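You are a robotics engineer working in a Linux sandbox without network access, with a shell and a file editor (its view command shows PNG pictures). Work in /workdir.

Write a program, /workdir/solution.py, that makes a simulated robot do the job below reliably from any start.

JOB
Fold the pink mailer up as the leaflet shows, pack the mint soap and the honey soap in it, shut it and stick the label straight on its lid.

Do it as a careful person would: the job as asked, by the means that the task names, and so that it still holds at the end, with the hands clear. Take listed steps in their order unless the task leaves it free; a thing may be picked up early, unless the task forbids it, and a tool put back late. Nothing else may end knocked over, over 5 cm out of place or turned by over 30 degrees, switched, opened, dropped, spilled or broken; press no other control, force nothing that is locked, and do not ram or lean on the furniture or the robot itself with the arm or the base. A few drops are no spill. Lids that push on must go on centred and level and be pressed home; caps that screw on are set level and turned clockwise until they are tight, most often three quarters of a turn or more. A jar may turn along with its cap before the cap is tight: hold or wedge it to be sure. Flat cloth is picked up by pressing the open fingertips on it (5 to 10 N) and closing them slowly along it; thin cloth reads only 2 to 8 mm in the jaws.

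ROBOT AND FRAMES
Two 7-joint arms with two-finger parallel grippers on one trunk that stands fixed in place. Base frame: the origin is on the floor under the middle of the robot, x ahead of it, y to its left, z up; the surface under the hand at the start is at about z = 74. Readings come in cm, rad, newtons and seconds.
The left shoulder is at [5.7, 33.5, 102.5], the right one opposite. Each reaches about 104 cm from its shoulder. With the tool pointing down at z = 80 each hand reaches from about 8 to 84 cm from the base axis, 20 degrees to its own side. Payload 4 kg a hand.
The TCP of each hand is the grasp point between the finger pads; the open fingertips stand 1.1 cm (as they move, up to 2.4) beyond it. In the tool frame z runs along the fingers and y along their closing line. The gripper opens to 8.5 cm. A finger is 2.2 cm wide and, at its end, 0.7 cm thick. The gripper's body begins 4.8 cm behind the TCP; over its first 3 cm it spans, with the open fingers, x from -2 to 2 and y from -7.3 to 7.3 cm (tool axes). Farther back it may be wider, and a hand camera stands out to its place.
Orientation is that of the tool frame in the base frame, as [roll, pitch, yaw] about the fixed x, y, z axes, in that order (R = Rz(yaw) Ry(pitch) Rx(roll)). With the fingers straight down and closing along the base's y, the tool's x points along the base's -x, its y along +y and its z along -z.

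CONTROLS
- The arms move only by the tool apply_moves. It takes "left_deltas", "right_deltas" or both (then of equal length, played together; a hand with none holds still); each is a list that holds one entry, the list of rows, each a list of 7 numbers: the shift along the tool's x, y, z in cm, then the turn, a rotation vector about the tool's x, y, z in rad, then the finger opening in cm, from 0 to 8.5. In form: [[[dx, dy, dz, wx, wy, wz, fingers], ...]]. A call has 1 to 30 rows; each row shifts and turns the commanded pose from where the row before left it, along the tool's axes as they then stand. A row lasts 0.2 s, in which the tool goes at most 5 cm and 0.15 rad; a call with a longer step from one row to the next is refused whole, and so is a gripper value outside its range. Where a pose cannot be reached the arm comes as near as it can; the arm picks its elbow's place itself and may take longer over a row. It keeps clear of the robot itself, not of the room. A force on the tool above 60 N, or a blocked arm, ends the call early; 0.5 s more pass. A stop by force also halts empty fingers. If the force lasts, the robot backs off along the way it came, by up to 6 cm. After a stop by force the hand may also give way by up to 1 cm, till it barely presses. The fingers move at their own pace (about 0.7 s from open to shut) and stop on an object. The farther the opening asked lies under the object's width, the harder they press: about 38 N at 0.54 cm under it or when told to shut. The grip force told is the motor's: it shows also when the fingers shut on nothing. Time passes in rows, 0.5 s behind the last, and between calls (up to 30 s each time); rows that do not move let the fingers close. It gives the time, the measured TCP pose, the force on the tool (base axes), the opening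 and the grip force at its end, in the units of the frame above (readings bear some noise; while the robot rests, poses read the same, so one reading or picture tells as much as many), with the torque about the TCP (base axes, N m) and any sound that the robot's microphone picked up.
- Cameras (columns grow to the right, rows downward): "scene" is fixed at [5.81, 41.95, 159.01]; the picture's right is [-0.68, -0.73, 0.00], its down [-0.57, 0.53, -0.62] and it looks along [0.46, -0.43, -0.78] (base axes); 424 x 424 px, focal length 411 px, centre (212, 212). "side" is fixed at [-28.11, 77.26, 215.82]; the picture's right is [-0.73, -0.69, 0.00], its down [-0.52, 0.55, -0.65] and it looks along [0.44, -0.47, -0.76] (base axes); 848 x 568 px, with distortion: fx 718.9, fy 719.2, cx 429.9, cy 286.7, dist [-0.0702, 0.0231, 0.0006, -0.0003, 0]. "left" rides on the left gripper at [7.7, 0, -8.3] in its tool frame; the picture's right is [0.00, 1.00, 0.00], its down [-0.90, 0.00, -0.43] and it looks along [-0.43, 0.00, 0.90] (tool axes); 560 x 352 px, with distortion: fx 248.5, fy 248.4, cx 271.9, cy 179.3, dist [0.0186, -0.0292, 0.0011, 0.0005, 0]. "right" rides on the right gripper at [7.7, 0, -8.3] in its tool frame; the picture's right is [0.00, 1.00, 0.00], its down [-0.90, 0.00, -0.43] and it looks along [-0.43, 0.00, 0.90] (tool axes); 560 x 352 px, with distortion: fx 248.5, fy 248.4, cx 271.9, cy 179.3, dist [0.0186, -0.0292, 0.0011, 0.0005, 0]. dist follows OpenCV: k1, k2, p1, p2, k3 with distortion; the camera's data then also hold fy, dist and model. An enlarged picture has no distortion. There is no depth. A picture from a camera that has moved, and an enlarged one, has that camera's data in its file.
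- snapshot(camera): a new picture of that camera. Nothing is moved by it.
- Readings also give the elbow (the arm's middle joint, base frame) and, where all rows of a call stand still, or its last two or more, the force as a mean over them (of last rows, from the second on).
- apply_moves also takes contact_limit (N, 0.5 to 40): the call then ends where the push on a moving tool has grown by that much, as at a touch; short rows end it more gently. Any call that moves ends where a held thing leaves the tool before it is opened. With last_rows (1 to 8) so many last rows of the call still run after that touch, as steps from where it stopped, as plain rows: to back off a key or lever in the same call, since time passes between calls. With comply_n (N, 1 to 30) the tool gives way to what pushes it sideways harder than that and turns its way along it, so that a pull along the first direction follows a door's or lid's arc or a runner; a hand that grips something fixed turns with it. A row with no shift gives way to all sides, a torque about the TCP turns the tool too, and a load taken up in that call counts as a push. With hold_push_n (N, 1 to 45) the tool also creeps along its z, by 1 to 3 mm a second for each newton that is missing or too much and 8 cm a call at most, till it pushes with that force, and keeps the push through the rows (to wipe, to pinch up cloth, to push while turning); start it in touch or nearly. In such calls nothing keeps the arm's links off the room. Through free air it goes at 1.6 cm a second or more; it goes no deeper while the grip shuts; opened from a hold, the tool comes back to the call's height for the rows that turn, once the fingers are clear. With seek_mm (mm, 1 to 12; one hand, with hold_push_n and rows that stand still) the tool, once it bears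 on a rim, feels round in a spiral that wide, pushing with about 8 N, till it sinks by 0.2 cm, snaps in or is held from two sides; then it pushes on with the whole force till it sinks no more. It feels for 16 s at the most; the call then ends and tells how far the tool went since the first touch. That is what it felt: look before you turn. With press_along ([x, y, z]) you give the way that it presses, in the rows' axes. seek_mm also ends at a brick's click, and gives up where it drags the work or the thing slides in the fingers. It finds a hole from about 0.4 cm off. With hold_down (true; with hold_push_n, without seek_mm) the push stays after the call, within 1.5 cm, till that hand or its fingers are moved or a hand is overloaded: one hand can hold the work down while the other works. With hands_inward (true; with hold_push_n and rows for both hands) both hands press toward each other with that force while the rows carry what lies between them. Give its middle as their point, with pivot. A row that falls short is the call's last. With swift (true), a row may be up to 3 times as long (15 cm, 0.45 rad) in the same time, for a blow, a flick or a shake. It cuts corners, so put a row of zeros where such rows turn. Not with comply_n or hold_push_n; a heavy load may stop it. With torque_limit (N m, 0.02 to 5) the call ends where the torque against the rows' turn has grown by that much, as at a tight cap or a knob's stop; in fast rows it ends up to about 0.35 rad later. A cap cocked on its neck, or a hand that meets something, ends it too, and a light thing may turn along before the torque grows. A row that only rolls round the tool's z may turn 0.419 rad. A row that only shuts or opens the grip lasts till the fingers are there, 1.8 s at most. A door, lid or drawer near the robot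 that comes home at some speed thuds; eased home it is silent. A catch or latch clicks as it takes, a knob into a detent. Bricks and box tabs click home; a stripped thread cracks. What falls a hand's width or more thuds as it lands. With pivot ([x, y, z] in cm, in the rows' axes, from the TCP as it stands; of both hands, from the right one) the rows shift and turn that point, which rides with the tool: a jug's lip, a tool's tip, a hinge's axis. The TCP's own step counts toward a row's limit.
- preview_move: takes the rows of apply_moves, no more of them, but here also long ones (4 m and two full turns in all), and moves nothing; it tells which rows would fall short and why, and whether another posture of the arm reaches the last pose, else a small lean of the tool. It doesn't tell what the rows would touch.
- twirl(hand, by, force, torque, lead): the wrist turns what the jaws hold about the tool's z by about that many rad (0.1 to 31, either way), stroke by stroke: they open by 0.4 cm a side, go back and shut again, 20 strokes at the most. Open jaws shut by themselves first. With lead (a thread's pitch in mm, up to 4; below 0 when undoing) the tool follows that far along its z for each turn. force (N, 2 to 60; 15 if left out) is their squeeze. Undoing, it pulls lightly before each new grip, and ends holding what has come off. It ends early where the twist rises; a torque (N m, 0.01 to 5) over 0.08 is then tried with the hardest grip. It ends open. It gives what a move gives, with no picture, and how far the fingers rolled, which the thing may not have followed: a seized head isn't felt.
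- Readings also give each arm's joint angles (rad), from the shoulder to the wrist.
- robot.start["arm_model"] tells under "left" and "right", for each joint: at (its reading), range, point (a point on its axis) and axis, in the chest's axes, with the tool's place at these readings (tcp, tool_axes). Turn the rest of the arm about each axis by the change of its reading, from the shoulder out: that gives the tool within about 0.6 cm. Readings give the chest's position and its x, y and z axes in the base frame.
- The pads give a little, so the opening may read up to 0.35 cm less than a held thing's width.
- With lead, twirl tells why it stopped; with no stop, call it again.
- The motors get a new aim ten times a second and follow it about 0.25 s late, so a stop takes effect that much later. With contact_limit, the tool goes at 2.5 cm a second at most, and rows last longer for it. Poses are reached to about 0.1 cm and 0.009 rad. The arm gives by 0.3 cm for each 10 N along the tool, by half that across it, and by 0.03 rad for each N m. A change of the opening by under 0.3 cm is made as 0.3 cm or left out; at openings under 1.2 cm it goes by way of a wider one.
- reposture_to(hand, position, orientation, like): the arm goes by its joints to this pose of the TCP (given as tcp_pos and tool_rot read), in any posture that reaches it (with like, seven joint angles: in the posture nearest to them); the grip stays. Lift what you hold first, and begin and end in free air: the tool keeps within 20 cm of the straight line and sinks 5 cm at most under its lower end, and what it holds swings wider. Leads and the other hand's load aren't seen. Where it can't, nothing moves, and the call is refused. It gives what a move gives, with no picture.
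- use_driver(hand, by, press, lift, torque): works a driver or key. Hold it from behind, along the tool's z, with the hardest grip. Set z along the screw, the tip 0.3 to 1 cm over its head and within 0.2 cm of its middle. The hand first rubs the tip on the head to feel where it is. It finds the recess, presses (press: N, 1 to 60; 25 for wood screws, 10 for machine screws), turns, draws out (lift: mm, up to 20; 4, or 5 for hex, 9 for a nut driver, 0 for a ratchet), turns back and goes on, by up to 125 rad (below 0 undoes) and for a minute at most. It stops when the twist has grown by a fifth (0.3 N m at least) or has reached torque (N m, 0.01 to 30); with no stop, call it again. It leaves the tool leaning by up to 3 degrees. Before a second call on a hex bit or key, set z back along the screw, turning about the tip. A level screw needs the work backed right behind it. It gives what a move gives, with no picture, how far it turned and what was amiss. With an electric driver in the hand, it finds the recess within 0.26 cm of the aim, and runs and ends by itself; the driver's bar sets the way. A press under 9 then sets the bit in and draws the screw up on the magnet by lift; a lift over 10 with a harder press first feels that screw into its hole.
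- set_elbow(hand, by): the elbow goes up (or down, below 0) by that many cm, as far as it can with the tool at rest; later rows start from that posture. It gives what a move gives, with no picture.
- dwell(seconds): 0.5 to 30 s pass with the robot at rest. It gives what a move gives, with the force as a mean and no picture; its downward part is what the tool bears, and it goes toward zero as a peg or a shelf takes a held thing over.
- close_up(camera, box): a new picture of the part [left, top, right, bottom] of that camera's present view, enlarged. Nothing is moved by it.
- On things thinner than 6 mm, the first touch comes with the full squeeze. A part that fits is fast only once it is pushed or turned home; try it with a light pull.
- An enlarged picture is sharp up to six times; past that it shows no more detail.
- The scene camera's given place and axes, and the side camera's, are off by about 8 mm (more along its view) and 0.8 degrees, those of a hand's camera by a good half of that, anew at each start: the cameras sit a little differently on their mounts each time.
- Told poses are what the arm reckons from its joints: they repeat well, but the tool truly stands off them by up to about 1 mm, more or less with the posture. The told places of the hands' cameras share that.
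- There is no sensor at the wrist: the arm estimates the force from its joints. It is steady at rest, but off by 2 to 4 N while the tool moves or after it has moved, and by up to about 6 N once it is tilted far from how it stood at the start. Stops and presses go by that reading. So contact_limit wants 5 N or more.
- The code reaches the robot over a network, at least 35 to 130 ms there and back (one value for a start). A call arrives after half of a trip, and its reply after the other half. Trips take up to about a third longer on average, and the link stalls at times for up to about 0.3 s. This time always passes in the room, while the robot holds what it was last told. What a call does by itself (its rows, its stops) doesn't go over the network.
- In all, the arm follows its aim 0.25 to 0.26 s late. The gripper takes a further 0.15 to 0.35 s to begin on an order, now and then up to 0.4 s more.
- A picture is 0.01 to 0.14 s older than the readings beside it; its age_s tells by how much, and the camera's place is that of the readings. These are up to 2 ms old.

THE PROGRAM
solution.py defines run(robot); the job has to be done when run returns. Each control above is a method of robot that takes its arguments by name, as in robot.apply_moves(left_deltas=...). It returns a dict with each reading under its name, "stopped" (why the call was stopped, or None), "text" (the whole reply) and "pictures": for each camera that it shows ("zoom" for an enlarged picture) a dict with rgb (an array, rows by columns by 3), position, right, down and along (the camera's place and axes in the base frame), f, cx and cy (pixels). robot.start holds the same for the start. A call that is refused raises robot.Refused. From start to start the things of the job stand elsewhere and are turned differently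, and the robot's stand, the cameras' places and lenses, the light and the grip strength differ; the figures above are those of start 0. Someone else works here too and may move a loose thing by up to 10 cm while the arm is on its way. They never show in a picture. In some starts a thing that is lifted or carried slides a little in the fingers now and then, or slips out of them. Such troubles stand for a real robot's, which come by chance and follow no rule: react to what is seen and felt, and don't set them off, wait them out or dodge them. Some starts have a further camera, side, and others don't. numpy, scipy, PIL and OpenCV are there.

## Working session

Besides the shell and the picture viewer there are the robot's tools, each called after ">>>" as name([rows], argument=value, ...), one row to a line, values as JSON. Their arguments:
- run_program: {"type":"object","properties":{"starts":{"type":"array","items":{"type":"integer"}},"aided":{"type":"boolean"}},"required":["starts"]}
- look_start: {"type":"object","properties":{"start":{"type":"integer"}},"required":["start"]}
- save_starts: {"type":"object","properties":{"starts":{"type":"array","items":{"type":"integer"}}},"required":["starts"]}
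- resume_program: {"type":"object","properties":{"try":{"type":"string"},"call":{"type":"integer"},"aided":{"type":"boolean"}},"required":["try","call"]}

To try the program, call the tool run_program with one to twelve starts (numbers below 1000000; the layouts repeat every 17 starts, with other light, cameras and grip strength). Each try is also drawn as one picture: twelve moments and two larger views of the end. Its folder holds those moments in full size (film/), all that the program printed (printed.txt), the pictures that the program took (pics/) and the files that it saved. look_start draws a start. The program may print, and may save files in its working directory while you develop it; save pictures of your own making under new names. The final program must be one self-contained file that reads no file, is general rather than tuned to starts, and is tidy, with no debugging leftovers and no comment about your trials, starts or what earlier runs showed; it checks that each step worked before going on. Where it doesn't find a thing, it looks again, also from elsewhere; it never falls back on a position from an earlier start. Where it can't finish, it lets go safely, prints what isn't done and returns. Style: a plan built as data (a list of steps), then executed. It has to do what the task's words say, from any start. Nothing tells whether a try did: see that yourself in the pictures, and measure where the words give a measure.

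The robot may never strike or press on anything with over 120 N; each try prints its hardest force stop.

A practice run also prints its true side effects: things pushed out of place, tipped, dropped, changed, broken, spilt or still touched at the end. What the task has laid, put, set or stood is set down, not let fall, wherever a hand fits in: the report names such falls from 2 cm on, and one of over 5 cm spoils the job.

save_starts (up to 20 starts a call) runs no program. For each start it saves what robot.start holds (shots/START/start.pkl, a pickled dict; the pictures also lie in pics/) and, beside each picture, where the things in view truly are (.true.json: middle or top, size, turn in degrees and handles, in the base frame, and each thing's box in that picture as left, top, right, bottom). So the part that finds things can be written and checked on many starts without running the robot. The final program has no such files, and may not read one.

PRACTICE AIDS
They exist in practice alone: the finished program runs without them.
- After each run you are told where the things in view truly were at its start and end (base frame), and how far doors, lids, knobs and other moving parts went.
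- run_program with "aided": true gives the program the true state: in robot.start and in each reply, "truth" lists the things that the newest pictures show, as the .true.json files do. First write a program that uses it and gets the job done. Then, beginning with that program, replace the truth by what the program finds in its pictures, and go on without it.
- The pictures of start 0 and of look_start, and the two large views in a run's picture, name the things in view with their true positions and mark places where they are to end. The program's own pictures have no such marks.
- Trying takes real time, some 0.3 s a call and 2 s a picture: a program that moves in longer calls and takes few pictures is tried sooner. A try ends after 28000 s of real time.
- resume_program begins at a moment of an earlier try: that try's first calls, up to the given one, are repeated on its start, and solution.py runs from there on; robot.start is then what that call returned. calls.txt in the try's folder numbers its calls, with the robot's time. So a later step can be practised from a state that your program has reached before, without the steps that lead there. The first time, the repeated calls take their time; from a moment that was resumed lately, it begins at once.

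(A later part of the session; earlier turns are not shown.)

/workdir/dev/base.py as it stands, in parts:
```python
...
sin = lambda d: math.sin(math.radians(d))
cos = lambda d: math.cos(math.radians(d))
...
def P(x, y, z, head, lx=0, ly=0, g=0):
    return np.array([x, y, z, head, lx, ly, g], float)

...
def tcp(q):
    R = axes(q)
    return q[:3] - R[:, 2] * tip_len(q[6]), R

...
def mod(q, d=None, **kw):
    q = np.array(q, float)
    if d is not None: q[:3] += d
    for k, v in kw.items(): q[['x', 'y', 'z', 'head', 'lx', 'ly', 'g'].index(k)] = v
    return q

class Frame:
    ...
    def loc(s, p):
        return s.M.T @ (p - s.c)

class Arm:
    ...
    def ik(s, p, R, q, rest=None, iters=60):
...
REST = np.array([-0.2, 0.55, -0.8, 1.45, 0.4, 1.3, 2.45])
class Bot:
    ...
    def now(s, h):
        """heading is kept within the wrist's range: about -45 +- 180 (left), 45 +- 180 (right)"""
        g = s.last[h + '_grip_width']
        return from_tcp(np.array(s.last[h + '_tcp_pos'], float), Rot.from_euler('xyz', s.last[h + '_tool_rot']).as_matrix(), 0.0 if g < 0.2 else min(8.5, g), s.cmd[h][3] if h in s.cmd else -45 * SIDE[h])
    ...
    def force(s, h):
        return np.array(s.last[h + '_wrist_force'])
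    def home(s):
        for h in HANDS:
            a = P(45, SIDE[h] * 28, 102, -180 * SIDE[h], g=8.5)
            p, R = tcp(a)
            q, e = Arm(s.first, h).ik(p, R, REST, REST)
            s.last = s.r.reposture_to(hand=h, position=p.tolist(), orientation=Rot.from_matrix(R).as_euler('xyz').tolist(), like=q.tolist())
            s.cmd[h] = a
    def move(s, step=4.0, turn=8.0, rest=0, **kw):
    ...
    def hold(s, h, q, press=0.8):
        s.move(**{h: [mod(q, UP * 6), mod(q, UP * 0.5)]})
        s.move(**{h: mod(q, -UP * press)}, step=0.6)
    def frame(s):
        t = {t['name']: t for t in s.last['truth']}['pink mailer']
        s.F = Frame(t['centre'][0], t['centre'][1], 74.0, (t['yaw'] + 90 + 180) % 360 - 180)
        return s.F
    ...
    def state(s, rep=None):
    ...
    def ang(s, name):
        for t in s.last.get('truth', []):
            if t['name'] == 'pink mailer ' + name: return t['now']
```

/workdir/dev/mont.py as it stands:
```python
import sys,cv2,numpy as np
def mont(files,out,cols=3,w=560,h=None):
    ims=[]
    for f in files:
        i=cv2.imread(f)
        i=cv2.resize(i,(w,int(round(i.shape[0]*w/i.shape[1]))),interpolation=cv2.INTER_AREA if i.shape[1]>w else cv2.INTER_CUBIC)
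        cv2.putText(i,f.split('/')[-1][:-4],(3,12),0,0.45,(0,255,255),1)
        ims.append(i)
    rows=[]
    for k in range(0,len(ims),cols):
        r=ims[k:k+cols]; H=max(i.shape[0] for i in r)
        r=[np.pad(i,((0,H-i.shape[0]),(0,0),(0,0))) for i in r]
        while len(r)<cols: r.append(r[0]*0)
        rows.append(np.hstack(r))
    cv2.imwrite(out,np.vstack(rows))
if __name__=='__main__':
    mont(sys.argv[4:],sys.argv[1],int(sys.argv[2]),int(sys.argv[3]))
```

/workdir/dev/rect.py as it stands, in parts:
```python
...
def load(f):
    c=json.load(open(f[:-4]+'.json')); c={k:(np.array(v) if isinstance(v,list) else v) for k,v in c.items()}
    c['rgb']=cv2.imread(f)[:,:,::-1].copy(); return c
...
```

>>> run_program(starts=[6,22], aided=true)

```text
start 6: the program ran to its end; ended at 58 s after 33 calls; force stops 0; side effects: so mailer is still touched; picture: runs/019_start6/film.png
truly, at the start (base frame, cm): pink mailer middle [41.4, -3.6, 74.1], turned -86.0 degrees; mint soap middle [46.0, 29.6, 75.0], turned 86.0 degrees; pink mailer inside top [41.8, -3.6, 74.2], turned -86.0 degrees; honey soap middle [32.3, 27.3, 75.0], turned -114.0 degrees; label middle [57.8, -23.7, 81.5], turned -65.0 degrees; pink mailer right back ear middle [49.6, -14.0, 74.1], turned to 0.0 degrees (shut 90.0, open 0.0); pink mailer right lid wing middle [57.4, -12.9, 74.1], turned to 0.0 degrees (shut 90.0, open 0.0); label stand middle [60.9, -22.2, 77.7], turned -65.0 degrees; pink mailer right outer wall middle [42.1, -15.5, 74.1], turned to -0.0 degrees (shut 90.0, open 0.0); pink mailer back wall middle [49.1, -3.1, 74.1], turned to -0.0 degrees (shut 90.0, open 0.0); pink mailer right wall top middle [42.3, -18.5, 74.1], turned to -0.0 degrees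 (shut 90.0, open 0.0); pink mailer lid middle [56.6, -2.6, 74.1], turned to -0.0 degrees (shut 90.0, open 0.0); pink mailer right inner wall middle [42.5, -21.4, 74.1], turned to -0.0 degrees (shut 90.0, open 0.0); pink mailer tuck flap middle [63.9, -2.1, 74.1], turned to -0.0 degrees (shut 90.0, open 0.0); pink mailer right front ear middle [34.6, -15.0, 74.1], turned to -0.0 degrees (shut 90.0, open 0.0); pink mailer front wall middle [33.7, -4.1, 74.1], turned to 0.0 degrees (shut 90.0, open 0.0)
truly, at the end (base frame, cm): pink mailer middle [41.6, -3.7, 74.1], turned -85.0 degrees; mint soap middle [46.0, 29.6, 75.0], turned 86.0 degrees; pink mailer inside top [42.0, -3.7, 74.2], turned -85.0 degrees; honey soap middle [32.3, 27.3, 75.0], turned -114.0 degrees; label middle [57.8, -23.7, 81.5], turned -65.0 degrees; pink mailer back wall middle [49.3, -3.1, 74.1], turned to 0.0 degrees (shut 90.0, open 0.0); pink mailer front wall middle [34.0, -4.4, 74.3], turned to 3.3 degrees (shut 90.0, open 0.0); pink mailer right front ear middle [35.0, -15.3, 74.2], turned to 0.0 degrees (shut 90.0, open 0.0); pink mailer right back ear middle [50.0, -14.0, 74.1], turned to 0.0 degrees (shut 90.0, open 0.0); pink mailer right outer wall middle [42.6, -15.6, 74.1], turned to 0.1 degrees (shut 90.0, open 0.0); pink mailer left back ear middle [48.2, 7.8, 74.1], turned to 0.0 degrees (shut 90.0, open 0.0); pink mailer left outer wall middle [40.6, 8.1, 74.1], turned to 0.0 degrees (shut 90.0, open 0.0); pink mailer lid middle [56.9, -2.5, 74.1], turned to -0.0 degrees (shut 90.0, open 0.0); pink mailer left front ear middle [33.2, 6.6, 74.2], turned to 0.0 degrees (shut 90.0, open 0.0); pink mailer right wall top middle [42.8, -18.6, 74.1], turned to -0.0 degrees (shut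 90.0, open 0.0); pink mailer left wall top middle [40.4, 11.1, 74.1], turned to -0.0 degrees (shut 90.0, open 0.0)
truly, parts that move: pink mailer right back ear turns from 90 (shut) to 0 (open) degrees: 0 at the start, 0 to 0 on the way, 0 at the end; pink mailer right lid wing turns from 90 (shut) to 0 (open) degrees: 0 at the start, 0 to 0 on the way, 0 at the end; pink mailer right outer wall turns from 90 (shut) to 0 (open) degrees: -0 at the start, -0 to 0.1 on the way, 0.1 at the end; pink mailer back wall turns from 90 (shut) to 0 (open) degrees: -0 at the start, -0 to -0 on the way, 0 at the end; pink mailer right wall top turns from 90 (shut) to 0 (open) degrees: -0 at the start, -0 to -0 on the way, -0 at the end; pink mailer lid turns from 90 (shut) to 0 (open) degrees: -0 at the start, -0 to -0 on the way, -0 at the end; pink mailer right inner wall turns from 90 (shut) to 0 (open) degrees: -0 at the start, -0 to -0 on the way, -0 at the end; pink mailer tuck flap turns from 90 (shut) to 0 (open) degrees: -0 at the start, -0 to -0 on the way, -0 at the end
in x-10.45 z-0.00 [-22.  -2.  13.] [ 5.  5. 38.] -0.0 ox [0.  0.  0.1] 0/0
3 x-10.25 z0.01 [-17.  -2.   2.] [ 5.  4. 37.] 0.1 [ 0.2 -0.1  0.1] 1/0
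8 x-10.23 z0.47 [-15.  -1.   1.] [ 5.  4. 36.] 4.3 [ 0.2 -0.1  0.1] 1/0
15 x-10.13 z1.00 [-14.  -3.   1.] [ 5.  4. 36.] 10.3 [ 0.2 -0.1  0.1] 1/0
30 x-9.13 z2.46 [-1. -2.  1.] [ 5.  4. 37.] 3.2 [ 0.2 -0.1  0.1] 1/0
45 x-8.68 z3.70 [ 0. -1. -1.] [ 5.  4. 36.] 3.2 [ 0.2 -0.1  0.1] 1/0
60 x-7.68 z4.77 [-2. -2.  0.] [ 5.  4. 36.] 3.2 [ 0.2 -0.1  0.1] 1/0
lean x-7.37 z3.82 [-2. -2.  2.] [-2.  2. 30.] 3.2 [ 0.2 -0.1  0.1] 1/0
70 x-6.36 z3.59 [-0. -4.  1.] [-2.  2. 29.] 3.2 [ 0.2 -0.1  0.1] 1/0
90 x-5.00 z3.84 [-1. -0.  1.] [-2.  2. 29.] 3.2 [ 0.2 -0.1  0.1] 1/0
rest x-8.84 z1.74 [-2. -2.  3.] [-2.  2. 29.] 3.2 [ 0.2 -0.1  0.1] 1/0
120 x-2.78 z3.29 [-1. -3.  2.] [-2.  2. 29.] 3.2 [ 0.2 -0.1  0.1] 1/0
rest x-8.83 z1.66 [-0. -2.  3.] [-2.  2. 29.] 3.2 [ 0.2 -0.1  0.1] 1/0
150 x-1.36 z1.95 [-1. -3.  2.] [-2.  2. 29.] 3.2 [ 0.2 -0.1  0.1] 1/0
rest x-8.90 z1.71 [-0. -2.  4.] [-2.  2. 29.] 3.2 [ 0.2 -0.1  0.1] 1/0
165 x-0.91 z0.97 [-2. -1.  3.] [-2.  2. 29.] 3.3 [ 0.2 -0.1  0.1] 1/0
rest x-8.87 z1.75 [-1. -5.  2.] [-2.  2. 29.] 3.3 [ 0.2 -0.1  0.1] 1/0
175 x-0.77 z0.44 [-3. -3.  8.] [-2.  2. 29.] 3.3 [ 0.2 -0.1  0.1] 1/0
rest x-8.92 z1.78 [-1. -3.  3.] [-2.  2. 29.] 3.3 [ 0.2 -0.1  0.1] 1/0

start 22: the program crashed; ended at 7 s after 3 calls; force stops 0; side effects: none; picture: runs/019_start22/film.png
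truly, at the start (base frame, cm): pink mailer middle [55.7, 4.8, 74.1], turned -91.0 degrees; mint soap middle [61.2, 30.6, 75.0], turned -138.0 degrees; pink mailer inside top [56.1, 4.8, 74.2], turned -91.0 degrees; honey soap middle [51.7, 29.9, 75.0], turned 7.0 degrees; label middle [53.1, -28.4, 81.5], turned -60.0 degrees; pink mailer left inner wall middle [56.0, 22.7, 74.1], turned to -0.0 degrees (shut 90.0, open 0.0); pink mailer left front ear middle [48.3, 15.9, 74.1], turned to -0.0 degrees (shut 90.0, open 0.0); pink mailer left wall top middle [55.9, 19.7, 74.1], turned to -0.0 degrees (shut 90.0, open 0.0); pink mailer left outer wall middle [55.9, 16.7, 74.1], turned to -0.0 degrees (shut 90.0, open 0.0); pink mailer left back ear middle [63.4, 15.7, 74.1], turned to 0.0 degrees (shut 90.0, open 0.0); pink mailer front wall middle [48.0, 4.9, 74.1], turned to 0.0 degrees (shut 90.0, open 0.0); pink mailer right front ear middle [48.0, -6.0, 74.1], turned to -0.0 degrees (shut 90.0, open 0.0); pink mailer left lid wing middle [71.2, 14.9, 74.1], turned to 0.0 degrees (shut 90.0, open 0.0); pink mailer back wall middle [63.4, 4.7, 74.1], turned to -0.0 degrees (shut 90.0, open 0.0); pink mailer right inner wall middle [55.4, -13.1, 74.1], turned to -0.0 degrees (shut 90.0, open 0.0); pink mailer right wall top middle [55.4, -10.1, 74.1], turned to -0.0 degrees (shut 90.0, open 0.0)
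truly, at the end (base frame, cm): pink mailer middle [55.7, 4.8, 74.1], turned -91.0 degrees; mint soap middle [61.2, 30.6, 75.0], turned -138.0 degrees; pink mailer inside top [56.1, 4.8, 74.2], turned -91.0 degrees; honey soap middle [51.7, 29.9, 75.0], turned 7.0 degrees; label middle [53.1, -28.4, 81.5], turned -60.0 degrees; pink mailer right front ear middle [48.0, -6.0, 74.1], turned to -0.0 degrees (shut 90.0, open 0.0); pink mailer back wall middle [63.4, 4.7, 74.1], turned to -0.0 degrees (shut 90.0, open 0.0); pink mailer left outer wall middle [55.9, 16.7, 74.1], turned to -0.0 degrees (shut 90.0, open 0.0); pink mailer front wall middle [48.0, 4.9, 74.1], turned to 0.0 degrees (shut 90.0, open 0.0); pink mailer left back ear middle [63.4, 15.7, 74.1], turned to 0.0 degrees (shut 90.0, open 0.0); pink mailer right outer wall middle [55.5, -7.1, 74.1], turned to -0.0 degrees (shut 90.0, open 0.0); pink mailer left front ear middle [48.3, 15.9, 74.1], turned to -0.0 degrees (shut 90.0, open 0.0); pink mailer right wall top middle [55.4, -10.1, 74.1], turned to -0.0 degrees (shut 90.0, open 0.0); pink mailer left wall top middle [55.9, 19.7, 74.1], turned to -0.0 degrees (shut 90.0, open 0.0); pink mailer right inner wall middle [55.4, -13.1, 74.1], turned to -0.0 degrees (shut 90.0, open 0.0); pink mailer lid middle [71.0, 4.6, 74.1], turned to -0.0 degrees (shut 90.0, open 0.0)
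truly, parts that move: pink mailer left inner wall turns from 90 (shut) to 0 (open) degrees: -0 at the start, -0 to -0 on the way, -0 at the end; pink mailer left front ear turns from 90 (shut) to 0 (open) degrees: -0 at the start, -0 to -0 on the way, -0 at the end; pink mailer left wall top turns from 90 (shut) to 0 (open) degrees: -0 at the start, -0 to -0 on the way, -0 at the end; pink mailer left outer wall turns from 90 (shut) to 0 (open) degrees: -0 at the start, -0 to -0 on the way, -0 at the end; pink mailer left back ear turns from 90 (shut) to 0 (open) degrees: 0 at the start, 0 to 0 on the way, 0 at the end; pink mailer front wall turns from 90 (shut) to 0 (open) degrees: 0 at the start, 0 to 0 on the way, 0 at the end; pink mailer right front ear turns from 90 (shut) to 0 (open) degrees: -0 at the start, -0 to -0 on the way, -0 at the end; pink mailer left lid wing turns from 90 (shut) to 0 (open) degrees: 0 at the start, 0 to 0 on the way, 0 at the end
t6.6 l [ 0.35  2.88 16.7 ] e [-0.   -0.03  0.05] F [-0.4 -0.3 -0.8] g 8.52 oF [-0. -1. -0.] left hand out of reach, approached as far as the arm can: row 8 (row 8: joint 6 at its end (1 is at the shoulder); short by 3.9 cm and 0.105 rad) | box [0.  0.  0.1] 0/0
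t6.6 r [-11.95 -11.99  14.92] e [-0.04  0.01 -0.08] F [-0.2 -0.5 -0.1] g 0.0 oF [-0. -0. -1.] left hand out of reach, approached as far as the arm can: row 8 (row 8: joint 6 at its end (1 is at the shoulder); short by 3.9 cm and 0.105 rad) | box [0.  0.  0.1] 0/0
Traceback (most recent call last):
  File "solution.py", line 7, in run
    b.move(left=F(2, 0, 15, -180, 35, 0, 8.5), right=F(-11.9, -12, 15, 180))
    ~~~~~~^^^^^^^^^^^^^^^^^^^^^^^^^^^^^^^^^^^^^^^^^^^^^^^^^^^^^^^^^^^^^^^^^^
  File "/workdir/dev/base.py", line 157, in move
    raise RuntimeError(s.last['text'][-600:] if short else s.last['stopped'])
RuntimeError:  6 at its end (1 is at the shoulder); short by 3.9 cm and 0.105 rad)
right_tcp_pos: [43.55, -6.98, 91.32]
right_tool_rot: [3.14, -0.003, 3.128]
right_wrist_force: [-0.2, -0.5, -0.1]
right_moment: [-0.04, 0.06, 0.01]
right_grip_width: 0.0
right_gripper_force: 33.0
right_joint angles: [0.175, 0.579, -0.658, 1.658, 0.394, 1.044, 2.171]
right_elbow: [28.5, -29.67, 137.89]
left joints allow a turn about the tool's z of: [0.349, -5.76]
right joints allow a turn about the tool's z of: [6.283, -1.571]
chest position: [-0.01, 0.01, 102.46]
chest axes: [[1.0, 0.0, 0.0], [0.0, 1.0, 0.0], [0.0, 0.0, 1.0]]
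```

```bash
cd /workdir && cat > solution.py <<'E'
import sys; sys.path.insert(0,'/workdir/dev')
from base import *
def run(robot):
    b = Bot(robot)
    F = b.frame()
    b.home()
    b.move(left=F(2, 0, 15, -130, 20, 24, 0), right=F(-11.9, -12, 15, 180))
    b.hold('left', F(2, -1, 0.16 + 1.1 * sin(31), -130, 20, 24, 0), 2.2)
    robot.snapshot(camera='left'); robot.snapshot(camera='scene')
    Y = -2.3
    def lead(x, z, l=0):
        return F(x - 1.1 * cos(l), Y, z - 1.1 * sin(l), 180, -l, 0, 0)
    def rep(t=''):
        p = F.loc(b.now('right')[:3]); print(t, 'x%.2f z%.2f' % (p[0] + 1.1, p[2]), (F.M.T @ b.force('right')).round(0), (F.M.T @ b.force('left')).round(0), b.ang('front wall'), b.state()[-20:])
    def at(a, r, l=0, off=0):
        return lead(-4.91 - r * cos(a) - off * sin(a), r * sin(a) - off * cos(a), l)
    b.move(right=lead(-11.0, 15))
    b.move(right=lead(-11.0, 0.6))
    b.move(right=lead(-11.0, -0.2), step=0.3)
    b.move(right=lead(-10.46 + 0.2, -0.2), step=0.3)
    b.move(right=lead(-10.46 + 1.3, -0.2), left=mod(b.cmd['left'], F.M @ [-0.8, 0, 0]), step=0.3); rep('in')
    for a in (8, 15, 22, 30, 38):
        b.move(right=at(a, 5.55 - 1.3), step=0.2); rep(a)
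    b.move(right=at(25, 7), left=mod(b.cmd['left'], F.M @ [0.8, 0, 0.6]), step=0.5); rep('off')
    a0 = b.ang('front wall')
    if a0 < 5: return
    b.move(right=[lead(-11.0, 0.6), lead(-11.0, 0.05)], step=0.5)
    b.move(right=lead(-9.8, 0.05), step=0.3); rep('in2')
    for a in (15, 30, 45, 60):
        b.move(right=at(a, 4.6), step=0.5); rep(a)
    b.move(right=at(70, 4.3, 25), step=0.5); rep('70')
    for a in (90, 120, 150, 165, 175):
        b.move(right=[at(x, 4.3, 25 if x < 140 else 15, 0.1) for x in list(range(70, a, 10)) + [a]], step=1.0); rep(a)
        b.move(right=[at(x, 4.5, 25 if x < 140 else 15, 0.1) for x in list(range(a, 30, -20)) + [30]], step=2.0); rep('rest')
        if a > 160: robot.snapshot(camera='side')
E
```

```text
(no output)
```

>>> run_program(starts=[6], aided=true)

```text
start 6: the program ran to its end; ended at 65 s after 37 calls; force stops 0; side effects: so mailer is still touched; picture: runs/020_start6/film.png
truly, at the start (base frame, cm): pink mailer middle [41.4, -3.6, 74.1], turned -86.0 degrees; mint soap middle [46.0, 29.6, 75.0], turned 86.0 degrees; pink mailer inside top [41.8, -3.6, 74.2], turned -86.0 degrees; honey soap middle [32.3, 27.3, 75.0], turned -114.0 degrees; label middle [57.8, -23.7, 81.5], turned -65.0 degrees; pink mailer right back ear middle [49.6, -14.0, 74.1], turned to 0.0 degrees (shut 90.0, open 0.0); pink mailer right lid wing middle [57.4, -12.9, 74.1], turned to 0.0 degrees (shut 90.0, open 0.0); label stand middle [60.9, -22.2, 77.7], turned -65.0 degrees; pink mailer right outer wall middle [42.1, -15.5, 74.1], turned to -0.0 degrees (shut 90.0, open 0.0); pink mailer back wall middle [49.1, -3.1, 74.1], turned to -0.0 degrees (shut 90.0, open 0.0); pink mailer right wall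 top middle [42.3, -18.5, 74.1], turned to -0.0 degrees (shut 90.0, open 0.0); pink mailer lid middle [56.6, -2.6, 74.1], turned to -0.0 degrees (shut 90.0, open 0.0); pink mailer right inner wall middle [42.5, -21.4, 74.1], turned to -0.0 degrees (shut 90.0, open 0.0); pink mailer tuck flap middle [63.9, -2.1, 74.1], turned to -0.0 degrees (shut 90.0, open 0.0); pink mailer right front ear middle [34.6, -15.0, 74.1], turned to -0.0 degrees (shut 90.0, open 0.0); pink mailer front wall middle [33.7, -4.1, 74.1], turned to 0.0 degrees (shut 90.0, open 0.0)
truly, at the end (base frame, cm): pink mailer middle [41.7, -3.7, 74.1], turned -86.0 degrees; mint soap middle [46.0, 29.6, 75.0], turned 86.0 degrees; pink mailer inside top [42.1, -3.7, 74.2], turned -86.0 degrees; honey soap middle [32.3, 27.3, 75.0], turned -114.0 degrees; label middle [57.8, -23.7, 81.5], turned -65.0 degrees; pink mailer back wall middle [49.4, -3.2, 74.1], turned to 0.0 degrees (shut 90.0, open 0.0); pink mailer front wall middle [36.7, -4.1, 76.9], turned to 86.4 degrees (shut 90.0, open 0.0); pink mailer right front ear middle [36.3, -14.8, 76.6], turned to -34.2 degrees (shut 90.0, open 0.0); pink mailer left back ear middle [48.4, 7.8, 74.1], turned to 0.1 degrees (shut 90.0, open 0.0); pink mailer right back ear middle [50.1, -14.1, 74.1], turned to 0.0 degrees (shut 90.0, open 0.0); pink mailer left outer wall middle [40.9, 8.1, 74.1], turned to 0.0 degrees (shut 90.0, open 0.0); pink mailer right outer wall middle [42.6, -15.6, 74.1], turned to 0.0 degrees (shut 90.0, open 0.0); pink mailer lid middle [57.0, -2.6, 74.1], turned to -0.0 degrees (shut 90.0, open 0.0); pink mailer left front ear middle [34.7, 6.4, 76.6], turned to -34.2 degrees (shut 90.0, open 0.0); pink mailer left wall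 top middle [40.6, 11.2, 74.1], turned to 0.0 degrees (shut 90.0, open 0.0); pink mailer right wall top middle [42.9, -18.6, 74.1], turned to 0.0 degrees (shut 90.0, open 0.0)
truly, parts that move: pink mailer right back ear turns from 90 (shut) to 0 (open) degrees: 0 at the start, 0 to 0 on the way, 0 at the end; pink mailer right lid wing turns from 90 (shut) to 0 (open) degrees: 0 at the start, 0 to 0 on the way, 0 at the end; pink mailer right outer wall turns from 90 (shut) to 0 (open) degrees: -0 at the start, -0 to -0 on the way, 0 at the end; pink mailer back wall turns from 90 (shut) to 0 (open) degrees: -0 at the start, -0 to -0 on the way, 0 at the end; pink mailer right wall top turns from 90 (shut) to 0 (open) degrees: -0 at the start, -0 to -0 on the way, 0 at the end; pink mailer lid turns from 90 (shut) to 0 (open) degrees: -0 at the start, -0 to -0 on the way, -0 at the end; pink mailer right inner wall turns from 90 (shut) to 0 (open) degrees: -0 at the start, -0 to -0 on the way, -0 at the end; pink mailer tuck flap turns from 90 (shut) to 0 (open) degrees: -0 at the start, -0 to -0 on the way, -0 at the end
in x-10.48 z0.02 [-22.  -1.  13.] [ 3. 10. 40.] 0.0 ox [0.  0.  0.1] 0/0
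8 x-10.15 z0.39 [-19.  -2.   1.] [ 5.  8. 40.] 3.6 [ 0.3 -0.1  0.1] 0/0
15 x-10.08 z0.84 [-19.  -4.   2.] [ 5.  8. 40.] 8.6 [ 0.3 -0.1  0.1] 0/0
22 x-9.96 z1.38 [-18.  -3.   4.] [ 6.  8. 40.] 14.2 [ 0.3 -0.1  0.1] 0/0
30 x-9.76 z2.05 [-20.  -3.   5.] [ 6.  8. 40.] 21.3 [ 0.3 -0.1  0.1] 0/0
38 x-9.49 z2.59 [-24.  -3.   7.] [ 6.  8. 40.] 27.6 [ 0.3 -0.1  0.1] 0/0
off x-11.29 z2.89 [-1. -4. -1.] [-1.  7. 30.] 7.9 [ 0.3 -0.1  0.1] 0/0
in2 x-10.09 z0.01 [-6. -3.  2.] [-0.  7. 30.] 8.1 [ 0.3 -0.1  0.1] 0/0
15 x-9.84 z1.11 [-9. -1.  2.] [-0.  7. 30.] 19.7 [ 0.3 -0.1  0.1] 0/0
30 x-9.32 z2.23 [-8. -2.  3.] [-0.  7. 30.] 32.3 [ 0.3 -0.1  0.1] 0/0
45 x-8.47 z3.31 [-7. -1.  3.] [-0.  7. 30.] 46.3 [ 0.3 -0.1  0.1] 0/0
60 x-7.41 z3.96 [-4. -3.  2.] [-0.  7. 30.] 60.0 [ 0.3 -0.1  0.1] 0/0
70 x-6.40 z3.53 [-2. -2.  1.] [-0.  7. 30.] 64.7 [ 0.3 -0.1  0.1] 0/0
90 x-5.01 z3.83 [-4. -2.  2.] [-0.  7. 30.] 83.6 [ 0.3 -0.1  0.1] 0/0
rest x-8.83 z1.65 [-2. -0.  1.] [-0.  7. 30.] 43.7 [ 0.3 -0.1  0.1] 0/0
120 x-2.82 z3.35 [-2. -1.  5.] [-0.  7. 30.] 115.0 [ 0.3 -0.1  0.1] 0/0
rest x-8.85 z1.71 [-2. -2.  1.] [-0.  6. 30.] 57.0 [ 0.3 -0.1  0.1] 0/0
150 x-1.39 z2.20 [-5. -5. 10.] [-0.  6. 30.] 143.5 [ 0.3 -0.1  0.1] 0/0
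rest x-8.84 z1.76 [-0. -3.  3.] [-0.  6. 30.] 73.6 [ 0.3 -0.1  0.1] 0/0
165 x-1.01 z1.72 [-7. -5. 17.] [ 0.  6. 30.] 152.0 [ 0.3 -0.1  0.1] 0/0
rest x-8.81 z1.73 [-1. -2.  4.] [ 0.  6. 30.] 80.3 [ 0.3 -0.1  0.1] 0/0
175 x-0.73 z0.95 [-6. -4. 19.] [ 0.  6. 29.] 163.5 [ 0.3 -0.1  0.1] 0/0
rest x-8.85 z1.69 [ 1. -1.  3.] [ 0.  6. 30.] 86.4 [ 0.3 -0.1  0.1] 0/0
```

```bash
cd /workdir
cat > solution.py <<'E'
import sys; sys.path.insert(0,'/workdir/dev')
from base import *
def run(robot):
    b = Bot(robot)
    F = b.frame()
    b.home()
    b.move(left=F(2, 0, 15, -130, 20, 24, 0), right=F(-11.9, -12, 15, 180))
    b.hold('left', F(2, -1, 0.16 + 1.1 * sin(31), -130, 20, 24, 0), 2.2)
    robot.snapshot(camera='left'); robot.snapshot(camera='scene')
    Y = -2.3
    def lead(x, z, l=0):
        return F(x - 1.1 * cos(l), Y, z - 1.1 * sin(l), 180, -l, 0, 0)
    def rep(t=''):
        print(t, (F.M.T @ b.force('right')).round(0)[::2], b.ang('front wall'), b.ang('right front ear'), b.ang('left front ear'), end=' ; ')
    def at(a, r, l=0, off=0):
        return lead(-4.7 - r * cos(a) - off * sin(a), r * sin(a) - off * cos(a), l)
    b.move(right=lead(-11.0, 15))
    b.move(right=lead(-11.0, 0.6))
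    b.move(right=lead(-11.0, -0.2), step=0.3)
    b.move(right=lead(-10.46 + 0.2, -0.2), step=0.3)
    b.move(right=lead(-10.46 + 1.3, -0.2), left=mod(b.cmd['left'], F.M @ [-0.8, 0, 0]), step=0.3); rep('in')
    b.move(right=[at(a, 5.55 - 1.05) for a in (8, 15, 22, 30, 38)], step=0.25); rep('up')
    b.move(right=at(25, 7), left=mod(b.cmd['left'], F.M @ [0.8, 0, 0.6]), step=0.5); rep('off')
    a0 = b.ang('front wall')
    if a0 < 4: return
    b.move(right=[lead(-11.0, 0.6), lead(-11.0, 0.05)], step=0.5)
    b.move(right=lead(-9.8, 0.05), step=0.3)
    b.move(right=[at(a, 4.8) for a in (15, 30, 45, 60)], step=0.7); rep(60)
    b.move(right=at(70, 4.3, 25), step=0.5)
    for a, wait in ((135, 0), (135, 0), (135, 20), (150, 0), (165, 0), (185, 0)):
        b.move(right=[at(x, 4.3, 25 if x < 140 else 15, 0.1) for x in list(range(60, a, 15)) + [a]], step=1.5); rep(a)
        if wait: robot.dwell(seconds=wait)
        b.move(right=[at(x, 4.5, 25 if x < 140 else 15, 0.1) for x in list(range(a, 50, -20)) + [50]], step=2.0); rep('rest')
E
```

```text
(no output)
```

>>> run_program(starts=[1,16,23], aided=true)

```text
start 1: the program ran to its end; ended at 78 s after 31 calls; force stops 0; side effects: so mailer is still touched; picture: runs/021_start1/film.png
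truly, at the start (base frame, cm): pink mailer middle [44.2, 3.5, 74.1], turned -73.0 degrees; mint soap middle [58.9, 30.0, 75.0], turned 132.0 degrees; pink mailer inside top [44.6, 3.6, 74.2], turned -73.0 degrees; honey soap middle [47.2, 33.5, 75.0], turned 43.0 degrees; label middle [59.0, -26.0, 81.5], turned -76.0 degrees; pink mailer right wall top middle [48.6, -10.8, 74.1], turned to -0.0 degrees (shut 90.0, open 0.0); pink mailer right inner wall middle [49.5, -13.6, 74.1], turned to -0.0 degrees (shut 90.0, open 0.0); pink mailer right back ear middle [54.6, -4.7, 74.1], turned to 0.0 degrees (shut 90.0, open 0.0); pink mailer right outer wall middle [47.7, -7.9, 74.1], turned to -0.0 degrees (shut 90.0, open 0.0); pink mailer right lid wing middle [62.0, -1.8, 74.1], turned to 0.0 degrees (shut 90.0, open 0.0); pink mailer right front ear middle [40.3, -9.2, 74.1], turned to -0.0 degrees (shut 90.0, open 0.0); label stand middle [62.3, -25.1, 77.7], turned -76.0 degrees; pink mailer left lid wing middle [55.8, 17.9, 74.1], turned to 0.0 degrees (shut 90.0, open 0.0); pink mailer left back ear middle [48.1, 16.2, 74.1], turned to 0.0 degrees (shut 90.0, open 0.0); pink mailer left inner wall middle [38.9, 20.6, 74.1], turned to -0.0 degrees (shut 90.0, open 0.0); pink mailer back wall middle [51.6, 5.8, 74.1], turned to -0.0 degrees (shut 90.0, open 0.0)
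truly, at the end (base frame, cm): pink mailer middle [44.4, 3.4, 74.1], turned -73.0 degrees; mint soap middle [58.9, 30.0, 75.0], turned 132.0 degrees; pink mailer inside top [44.8, 3.5, 74.2], turned -73.0 degrees; honey soap middle [47.2, 33.5, 75.0], turned 43.0 degrees; label middle [59.0, -26.0, 81.5], turned -76.0 degrees; pink mailer back wall middle [51.8, 5.7, 74.1], turned to 0.0 degrees (shut 90.0, open 0.0); pink mailer front wall middle [39.8, 1.9, 76.9], turned to 90.3 degrees (shut 90.0, open 0.0); pink mailer right front ear middle [41.7, -8.5, 76.7], turned to -36.1 degrees (shut 90.0, open 0.0); pink mailer right back ear middle [54.9, -4.8, 74.1], turned to 0.0 degrees (shut 90.0, open 0.0); pink mailer left back ear middle [48.3, 16.1, 74.1], turned to 0.1 degrees (shut 90.0, open 0.0); pink mailer right outer wall middle [48.0, -7.9, 74.1], turned to 0.0 degrees (shut 90.0, open 0.0); pink mailer left outer wall middle [40.9, 14.8, 74.1], turned to 0.0 degrees (shut 90.0, open 0.0); pink mailer lid middle [59.0, 8.0, 74.1], turned to -0.0 degrees (shut 90.0, open 0.0); pink mailer left front ear middle [35.4, 11.6, 76.7], turned to -36.1 degrees (shut 90.0, open 0.0); pink mailer right wall top middle [48.9, -10.8, 74.1], turned to -0.0 degrees (shut 90.0, open 0.0); pink mailer left wall top middle [40.0, 17.6, 74.1], turned to 0.0 degrees (shut 90.0, open 0.0)
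truly, parts that move: pink mailer right wall top turns from 90 (shut) to 0 (open) degrees: -0 at the start, -0 to -0 on the way, -0 at the end; pink mailer right inner wall turns from 90 (shut) to 0 (open) degrees: -0 at the start, -0 to -0 on the way, -0 at the end; pink mailer right back ear turns from 90 (shut) to 0 (open) degrees: 0 at the start, 0 to 0 on the way, 0 at the end; pink mailer right outer wall turns from 90 (shut) to 0 (open) degrees: -0 at the start, -0 to -0 on the way, 0 at the end; pink mailer right lid wing turns from 90 (shut) to 0 (open) degrees: 0 at the start, 0 to 0 on the way, 0 at the end; pink mailer right front ear turns from 90 (shut) to 0 (open) degrees: -0 at the start, -74.7 to -0 on the way, -36.1 at the end; pink mailer left lid wing turns from 90 (shut) to 0 (open) degrees: 0 at the start, 0 to 0 on the way, 0 at the end; pink mailer left back ear turns from 90 (shut) to 0 (open) degrees: 0 at the start, 0 to 0.1 on the way, 0.1 at the end
in [-19.   9.] -0.0 0.0 0.0 ; up [-10.   2.] 37.3 0.0 0.0 ; off [2. 0.] 21.3 0.0 0.0 ; 60 [-0. -0.] 66.4 0.0 0.0 ; 135 [2. 1.] 134.4 0.0 0.0 ; rest [-1.  0.] 67.7 0.0 0.0 ; 135 [-0.  1.] 134.0 0.0 0.0 ; rest [ 3. -0.] 70.9 0.0 0.0 ; 135 [2. 1.] 134.1 0.0 0.0 ; rest [ 2. -1.] 79.5 0.0 0.0 ; 150 [-3.  5.] 145.4 -12.7 -12.7 ; rest [ 3. -1.] 82.3 -3.4 -3.4 ; 165 [-9. 16.] 152.7 -28.9 -28.9 ; rest [ 2. -0.] 85.5 -20.5 -20.5 ; 185 [-11.  29.] 164.4 -74.7 -74.7 ; rest [ 2. -0.] 90.3 -36.1 -36.1 ;

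start 16: the program ran to its end; ended at 77 s after 31 calls; force stops 0; side effects: so mailer is still touched; picture: runs/021_start16/film.png
truly, at the start (base frame, cm): pink mailer middle [33.2, -3.3, 74.1], turned -92.0 degrees; mint soap middle [42.4, 30.4, 75.0], turned 71.0 degrees; pink mailer inside top [33.6, -3.3, 74.2], turned -92.0 degrees; honey soap middle [54.8, 16.3, 75.0], turned 30.0 degrees; label middle [43.1, -35.7, 81.5], turned -75.0 degrees; pink mailer left lid wing middle [49.0, 6.5, 74.1], turned to 0.0 degrees (shut 90.0, open 0.0); pink mailer left back ear middle [41.2, 7.4, 74.1], turned to 0.0 degrees (shut 90.0, open 0.0); pink mailer left inner wall middle [33.9, 14.6, 74.1], turned to -0.0 degrees (shut 90.0, open 0.0); mailer leaflet middle [73.3, 0.4, 87.3], turned -96.0 degrees; pink mailer left wall top middle [33.8, 11.6, 74.1], turned to -0.0 degrees (shut 90.0, open 0.0); pink mailer left outer wall middle [33.7, 8.6, 74.1], turned to -0.0 degrees (shut 90.0, open 0.0); pink mailer lid middle [48.5, -3.8, 74.1], turned to -0.0 degrees (shut 90.0, open 0.0); pink mailer right lid wing middle [48.2, -14.2, 74.1], turned to 0.0 degrees (shut 90.0, open 0.0); pink mailer tuck flap middle [55.8, -4.1, 74.1], turned to -0.0 degrees (shut 90.0, open 0.0); label stand middle [46.5, -34.8, 77.7], turned -75.0 degrees; pink mailer right back ear middle [40.3, -14.5, 74.1], turned to 0.0 degrees (shut 90.0, open 0.0)
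truly, at the end (base frame, cm): pink mailer middle [33.5, -3.5, 74.1], turned -92.0 degrees; mint soap middle [42.4, 30.4, 75.0], turned 71.0 degrees; pink mailer inside top [33.9, -3.5, 74.2], turned -92.0 degrees; honey soap middle [54.8, 16.3, 75.0], turned 30.0 degrees; label middle [43.1, -35.7, 81.5], turned -75.0 degrees; pink mailer back wall middle [41.2, -3.7, 74.1], turned to 0.0 degrees (shut 90.0, open 0.0); pink mailer front wall middle [28.7, -3.3, 76.9], turned to 91.0 degrees (shut 90.0, open 0.0); pink mailer right front ear middle [27.1, -13.8, 76.7], turned to -37.0 degrees (shut 90.0, open 0.0); pink mailer left back ear middle [41.3, 7.3, 74.1], turned to 0.1 degrees (shut 90.0, open 0.0); pink mailer right back ear middle [40.7, -14.6, 74.1], turned to 0.0 degrees (shut 90.0, open 0.0); pink mailer left outer wall middle [33.8, 8.4, 74.1], turned to 0.0 degrees (shut 90.0, open 0.0); pink mailer right outer wall middle [33.2, -15.3, 74.1], turned to 0.0 degrees (shut 90.0, open 0.0); pink mailer lid middle [48.8, -3.9, 74.1], turned to -0.0 degrees (shut 90.0, open 0.0); pink mailer left front ear middle [27.7, 7.3, 76.7], turned to -37.0 degrees (shut 90.0, open 0.0); pink mailer left wall top middle [33.9, 11.5, 74.1], turned to 0.0 degrees (shut 90.0, open 0.0); pink mailer right wall top middle [33.1, -18.4, 74.1], turned to -0.0 degrees (shut 90.0, open 0.0)
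truly, parts that move: pink mailer left lid wing turns from 90 (shut) to 0 (open) degrees: 0 at the start, 0 to 0 on the way, 0 at the end; pink mailer left back ear turns from 90 (shut) to 0 (open) degrees: 0 at the start, 0 to 0.1 on the way, 0.1 at the end; pink mailer left inner wall turns from 90 (shut) to 0 (open) degrees: -0 at the start, -0 to -0 on the way, -0 at the end; pink mailer left wall top turns from 90 (shut) to 0 (open) degrees: -0 at the start, -0 to -0 on the way, 0 at the end; pink mailer left outer wall turns from 90 (shut) to 0 (open) degrees: -0 at the start, -0 to 0.1 on the way, 0 at the end; pink mailer lid turns from 90 (shut) to 0 (open) degrees: -0 at the start, -0 to -0 on the way, -0 at the end; pink mailer right lid wing turns from 90 (shut) to 0 (open) degrees: 0 at the start, 0 to 0 on the way, 0 at the end; pink mailer tuck flap turns from 90 (shut) to 0 (open) degrees: -0 at the start, -0 to -0 on the way, -0 at the end
in [-24.  12.] -0.0 0.0 0.0 ; up [-20.   9.] 31.5 0.0 0.0 ; off [-1.  2.] 10.5 0.0 0.0 ; 60 [-3.  2.] 64.9 0.0 0.0 ; 135 [-1.  3.] 134.5 0.0 0.0 ; rest [-1.  1.] 68.0 0.0 0.0 ; 135 [-2.  2.] 134.7 0.0 0.0 ; rest [-2.  0.] 71.2 0.0 0.0 ; 135 [-5.  0.] 135.2 0.0 0.0 ; rest [-1.  2.] 79.3 0.0 0.0 ; 150 [-4.  5.] 145.3 -13.0 -13.0 ; rest [-1.  1.] 82.4 -4.2 -4.2 ; 165 [-12.  18.] 153.1 -30.3 -30.3 ; rest [0. 1.] 85.9 -23.8 -23.8 ; 185 [-8. 38.] 164.8 -75.7 -75.7 ; rest [-1.  1.] 91.0 -37.0 -37.0 ;

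start 23: the program ran to its end; ended at 94 s after 31 calls; force stops 0; side effects: so mailer is still touched; picture: runs/021_start23/film.png
truly, at the start (base frame, cm): pink mailer middle [41.4, -3.6, 74.1], turned -86.0 degrees; mint soap middle [46.0, 29.6, 75.0], turned 86.0 degrees; pink mailer inside top [41.8, -3.6, 74.2], turned -86.0 degrees; honey soap middle [32.3, 27.3, 75.0], turned -114.0 degrees; label middle [57.8, -23.7, 81.5], turned -65.0 degrees; pink mailer right outer wall middle [42.1, -15.5, 74.1], turned to -0.0 degrees (shut 90.0, open 0.0); pink mailer right wall top middle [42.3, -18.5, 74.1], turned to -0.0 degrees (shut 90.0, open 0.0); pink mailer right back ear middle [49.6, -14.0, 74.1], turned to 0.0 degrees (shut 90.0, open 0.0); pink mailer left inner wall middle [40.2, 14.3, 74.1], turned to -0.0 degrees (shut 90.0, open 0.0); pink mailer right inner wall middle [42.5, -21.4, 74.1], turned to -0.0 degrees (shut 90.0, open 0.0); pink mailer right front ear middle [34.6, -15.0, 74.1], turned to -0.0 degrees (shut 90.0, open 0.0); pink mailer back wall middle [49.1, -3.1, 74.1], turned to -0.0 degrees (shut 90.0, open 0.0); pink mailer left wall top middle [40.4, 11.3, 74.1], turned to -0.0 degrees (shut 90.0, open 0.0); pink mailer right lid wing middle [57.4, -12.9, 74.1], turned to 0.0 degrees (shut 90.0, open 0.0); pink mailer left back ear middle [48.2, 7.8, 74.1], turned to 0.0 degrees (shut 90.0, open 0.0); pink mailer front wall middle [33.7, -4.1, 74.1], turned to 0.0 degrees (shut 90.0, open 0.0)
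truly, at the end (base frame, cm): pink mailer middle [41.8, -3.7, 74.1], turned -86.0 degrees; mint soap middle [46.0, 29.6, 75.0], turned 86.0 degrees; pink mailer inside top [42.2, -3.7, 74.2], turned -86.0 degrees; honey soap middle [32.3, 27.3, 75.0], turned -114.0 degrees; label middle [57.8, -23.7, 81.5], turned -65.0 degrees; pink mailer back wall middle [49.5, -3.2, 74.1], turned to 0.0 degrees (shut 90.0, open 0.0); pink mailer front wall middle [36.9, -4.1, 76.9], turned to 89.8 degrees (shut 90.0, open 0.0); pink mailer right front ear middle [36.4, -14.7, 76.7], turned to -36.4 degrees (shut 90.0, open 0.0); pink mailer right back ear middle [50.1, -14.1, 74.1], turned to 0.0 degrees (shut 90.0, open 0.0); pink mailer left back ear middle [48.5, 7.8, 74.1], turned to 0.1 degrees (shut 90.0, open 0.0); pink mailer right outer wall middle [42.7, -15.6, 74.1], turned to 0.0 degrees (shut 90.0, open 0.0); pink mailer left outer wall middle [40.9, 8.1, 74.1], turned to 0.0 degrees (shut 90.0, open 0.0); pink mailer lid middle [57.1, -2.6, 74.1], turned to -0.0 degrees (shut 90.0, open 0.0); pink mailer left front ear middle [34.9, 6.3, 76.7], turned to -36.4 degrees (shut 90.0, open 0.0); pink mailer right wall top middle [42.9, -18.6, 74.1], turned to -0.0 degrees (shut 90.0, open 0.0); pink mailer left wall top middle [40.7, 11.1, 74.1], turned to -0.0 degrees (shut 90.0, open 0.0)
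truly, parts that move: pink mailer right outer wall turns from 90 (shut) to 0 (open) degrees: -0 at the start, -0 to -0 on the way, 0 at the end; pink mailer right wall top turns from 90 (shut) to 0 (open) degrees: -0 at the start, -0 to -0 on the way, -0 at the end; pink mailer right back ear turns from 90 (shut) to 0 (open) degrees: 0 at the start, 0 to 0 on the way, 0 at the end; pink mailer left inner wall turns from 90 (shut) to 0 (open) degrees: -0 at the start, -0 to -0 on the way, -0 at the end; pink mailer right inner wall turns from 90 (shut) to 0 (open) degrees: -0 at the start, -0 to -0 on the way, -0 at the end; pink mailer right front ear turns from 90 (shut) to 0 (open) degrees: -0 at the start, -75.1 to -0 on the way, -36.4 at the end; pink mailer back wall turns from 90 (shut) to 0 (open) degrees: -0 at the start, -0 to -0 on the way, 0 at the end; pink mailer left wall top turns from 90 (shut) to 0 (open) degrees: -0 at the start, -0 to -0 on the way, -0 at the end
in [-23.  12.] -0.0 0.0 0.0 ; up [-21.   7.] 30.1 0.0 0.0 ; off [1. 0.] 9.8 0.0 0.0 ; 60 [-5.  1.] 63.2 0.0 0.0 ; 135 [-2.  0.] 134.4 0.0 0.0 ; rest [-1. -0.] 67.4 0.0 0.0 ; 135 [-3.  1.] 133.0 0.0 0.0 ; rest [-0.  0.] 70.2 0.0 0.0 ; 135 [-3.  1.] 132.5 0.0 0.0 ; rest [2. 0.] 77.7 0.0 0.0 ; 150 [-5.  6.] 143.8 -9.6 -9.6 ; rest [0. 0.] 80.9 -1.1 -1.1 ; 165 [-10.  20.] 151.3 -25.8 -25.8 ; rest [ 0. -0.] 84.4 -17.1 -17.1 ; 185 [-10.  34.] 164.7 -75.1 -75.1 ; rest [0. 0.] 89.8 -36.4 -36.4 ;
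```

```bash
cd /workdir
cat > /tmp/reach.py <<'E'
import sys,pickle; sys.path.insert(0,'/workdir/dev')
from base import *
st=pickle.load(open('/workdir/shots/6/start.pkl','rb'))
A=Arm(st,'left')
print(A.rng.T)
def ok(q):
    p,R=tcp(q); return A.ik(p,R,REST,REST)[1]<0.05
for y in (-5,5,10,15,20):
    print('vertical y',y,'max x',max(x for x in np.arange(60,85,1.) if ok(P(x,y,74,-180))), end='; ')
print()
for lean in (25,35,45):
  for z in (74,80,90):
    print('lean away',lean,'z',z,[max([x for x in np.arange(25,75,2.) if ok(P(x,y,z,-180,lean,0))]+[0]) for y in (0,10,20)])
for lean in (30,45,60,70):
  for z in (77,85):
    print('lean out',lean,z,[''.join('.x'[not ok(P(x,y,z,hd,0,lean))] for x in (28,35,45,55) for y in (5,15,30)) for hd in (-90,-180,0,90)])
E
python3 /tmp/reach.py; ls runs/020_start6/pics runs/020_start6/film
```

```text
[[-3.05 -2.2  -3.05  0.03 -3.05 -2.04 -3.05]
 [ 3.05  2.2   3.05  2.53  3.05  2.04  3.05]]
vertical y -5 max x 68.0; vertical y 5 max x 73.0; vertical y 10 max x 75.0; vertical y 15 max x 76.0; vertical y 20 max x 77.0; 
lean away 25 z 74 [np.float64(57.0), np.float64(61.0), np.float64(63.0)]
lean away 25 z 80 [np.float64(55.0), np.float64(59.0), np.float64(63.0)]
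lean away 25 z 90 [np.float64(53.0), np.float64(57.0), np.float64(59.0)]
lean away 35 z 74 [np.float64(51.0), np.float64(55.0), np.float64(57.0)]
lean away 35 z 80 [np.float64(51.0), np.float64(55.0), np.float64(57.0)]
lean away 35 z 90 [np.float64(47.0), np.float64(51.0), np.float64(53.0)]
lean away 45 z 74 [np.float64(45.0), np.float64(49.0), np.float64(51.0)]
lean away 45 z 80 [np.float64(45.0), np.float64(49.0), np.float64(51.0)]
lean away 45 z 90 [np.float64(41.0), np.float64(45.0), np.float64(45.0)]
lean out 30 77 ['.x..........', '.x......x..x', '.x..........', 'xxx.xxxxxxxx']
lean out 30 85 ['............', '.....x..x..x', '............', '.xxxxxxxxxxx']
lean out 45 77 ['xx..........', 'xxx..x..x.xx', 'xx..........', 'xxxxxxxxxxxx']
lean out 45 85 ['xx..........', 'xxx..x..x.xx', 'xx..........', 'xxxxxxxxxxxx']
lean out 60 77 ['x...........', 'x.x..x.xxxxx', 'x...........', 'x.xxxxxxxxxx']
lean out 60 85 ['xx..........', 'x.x..x.xxxxx', 'xx..........', 'xxxxxxxxxxxx']
lean out 70 77 ['....x.......', '..x.xx.xxxxx', '............', 'xxx.xx.xxxxx']
lean out 70 85 ['xx..........', 'x.x..x.xxxxx', 'x...........', 'xxxxxxxxxxxx']
runs/020_start6/film:
00_0s.png
01_6s.png
02_10s.png
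03_15s.png
04_20s.png
05_26s.png
06_37s.png
07_43s.png
08_48s.png
09_55s.png
10_62s.png
11_65s.png

runs/020_start6/pics:
000_left.json
000_left.png
000_right.json
000_right.png
000_scene.json
000_scene.png
000_side.json
000_side.png
007_left.json
007_left.png
008_scene.json
008_scene.png
043_side.json
043_side.png
047_side.json
047_side.png
```

```bash
cd /workdir && python3 dev/mont.py pics/m.png 2 848 $(ls runs/020_start6/pics/*side.png | tail -1) $(ls runs/020_start6/film/* | sed -n 4p)
```

```text
(no output)
```

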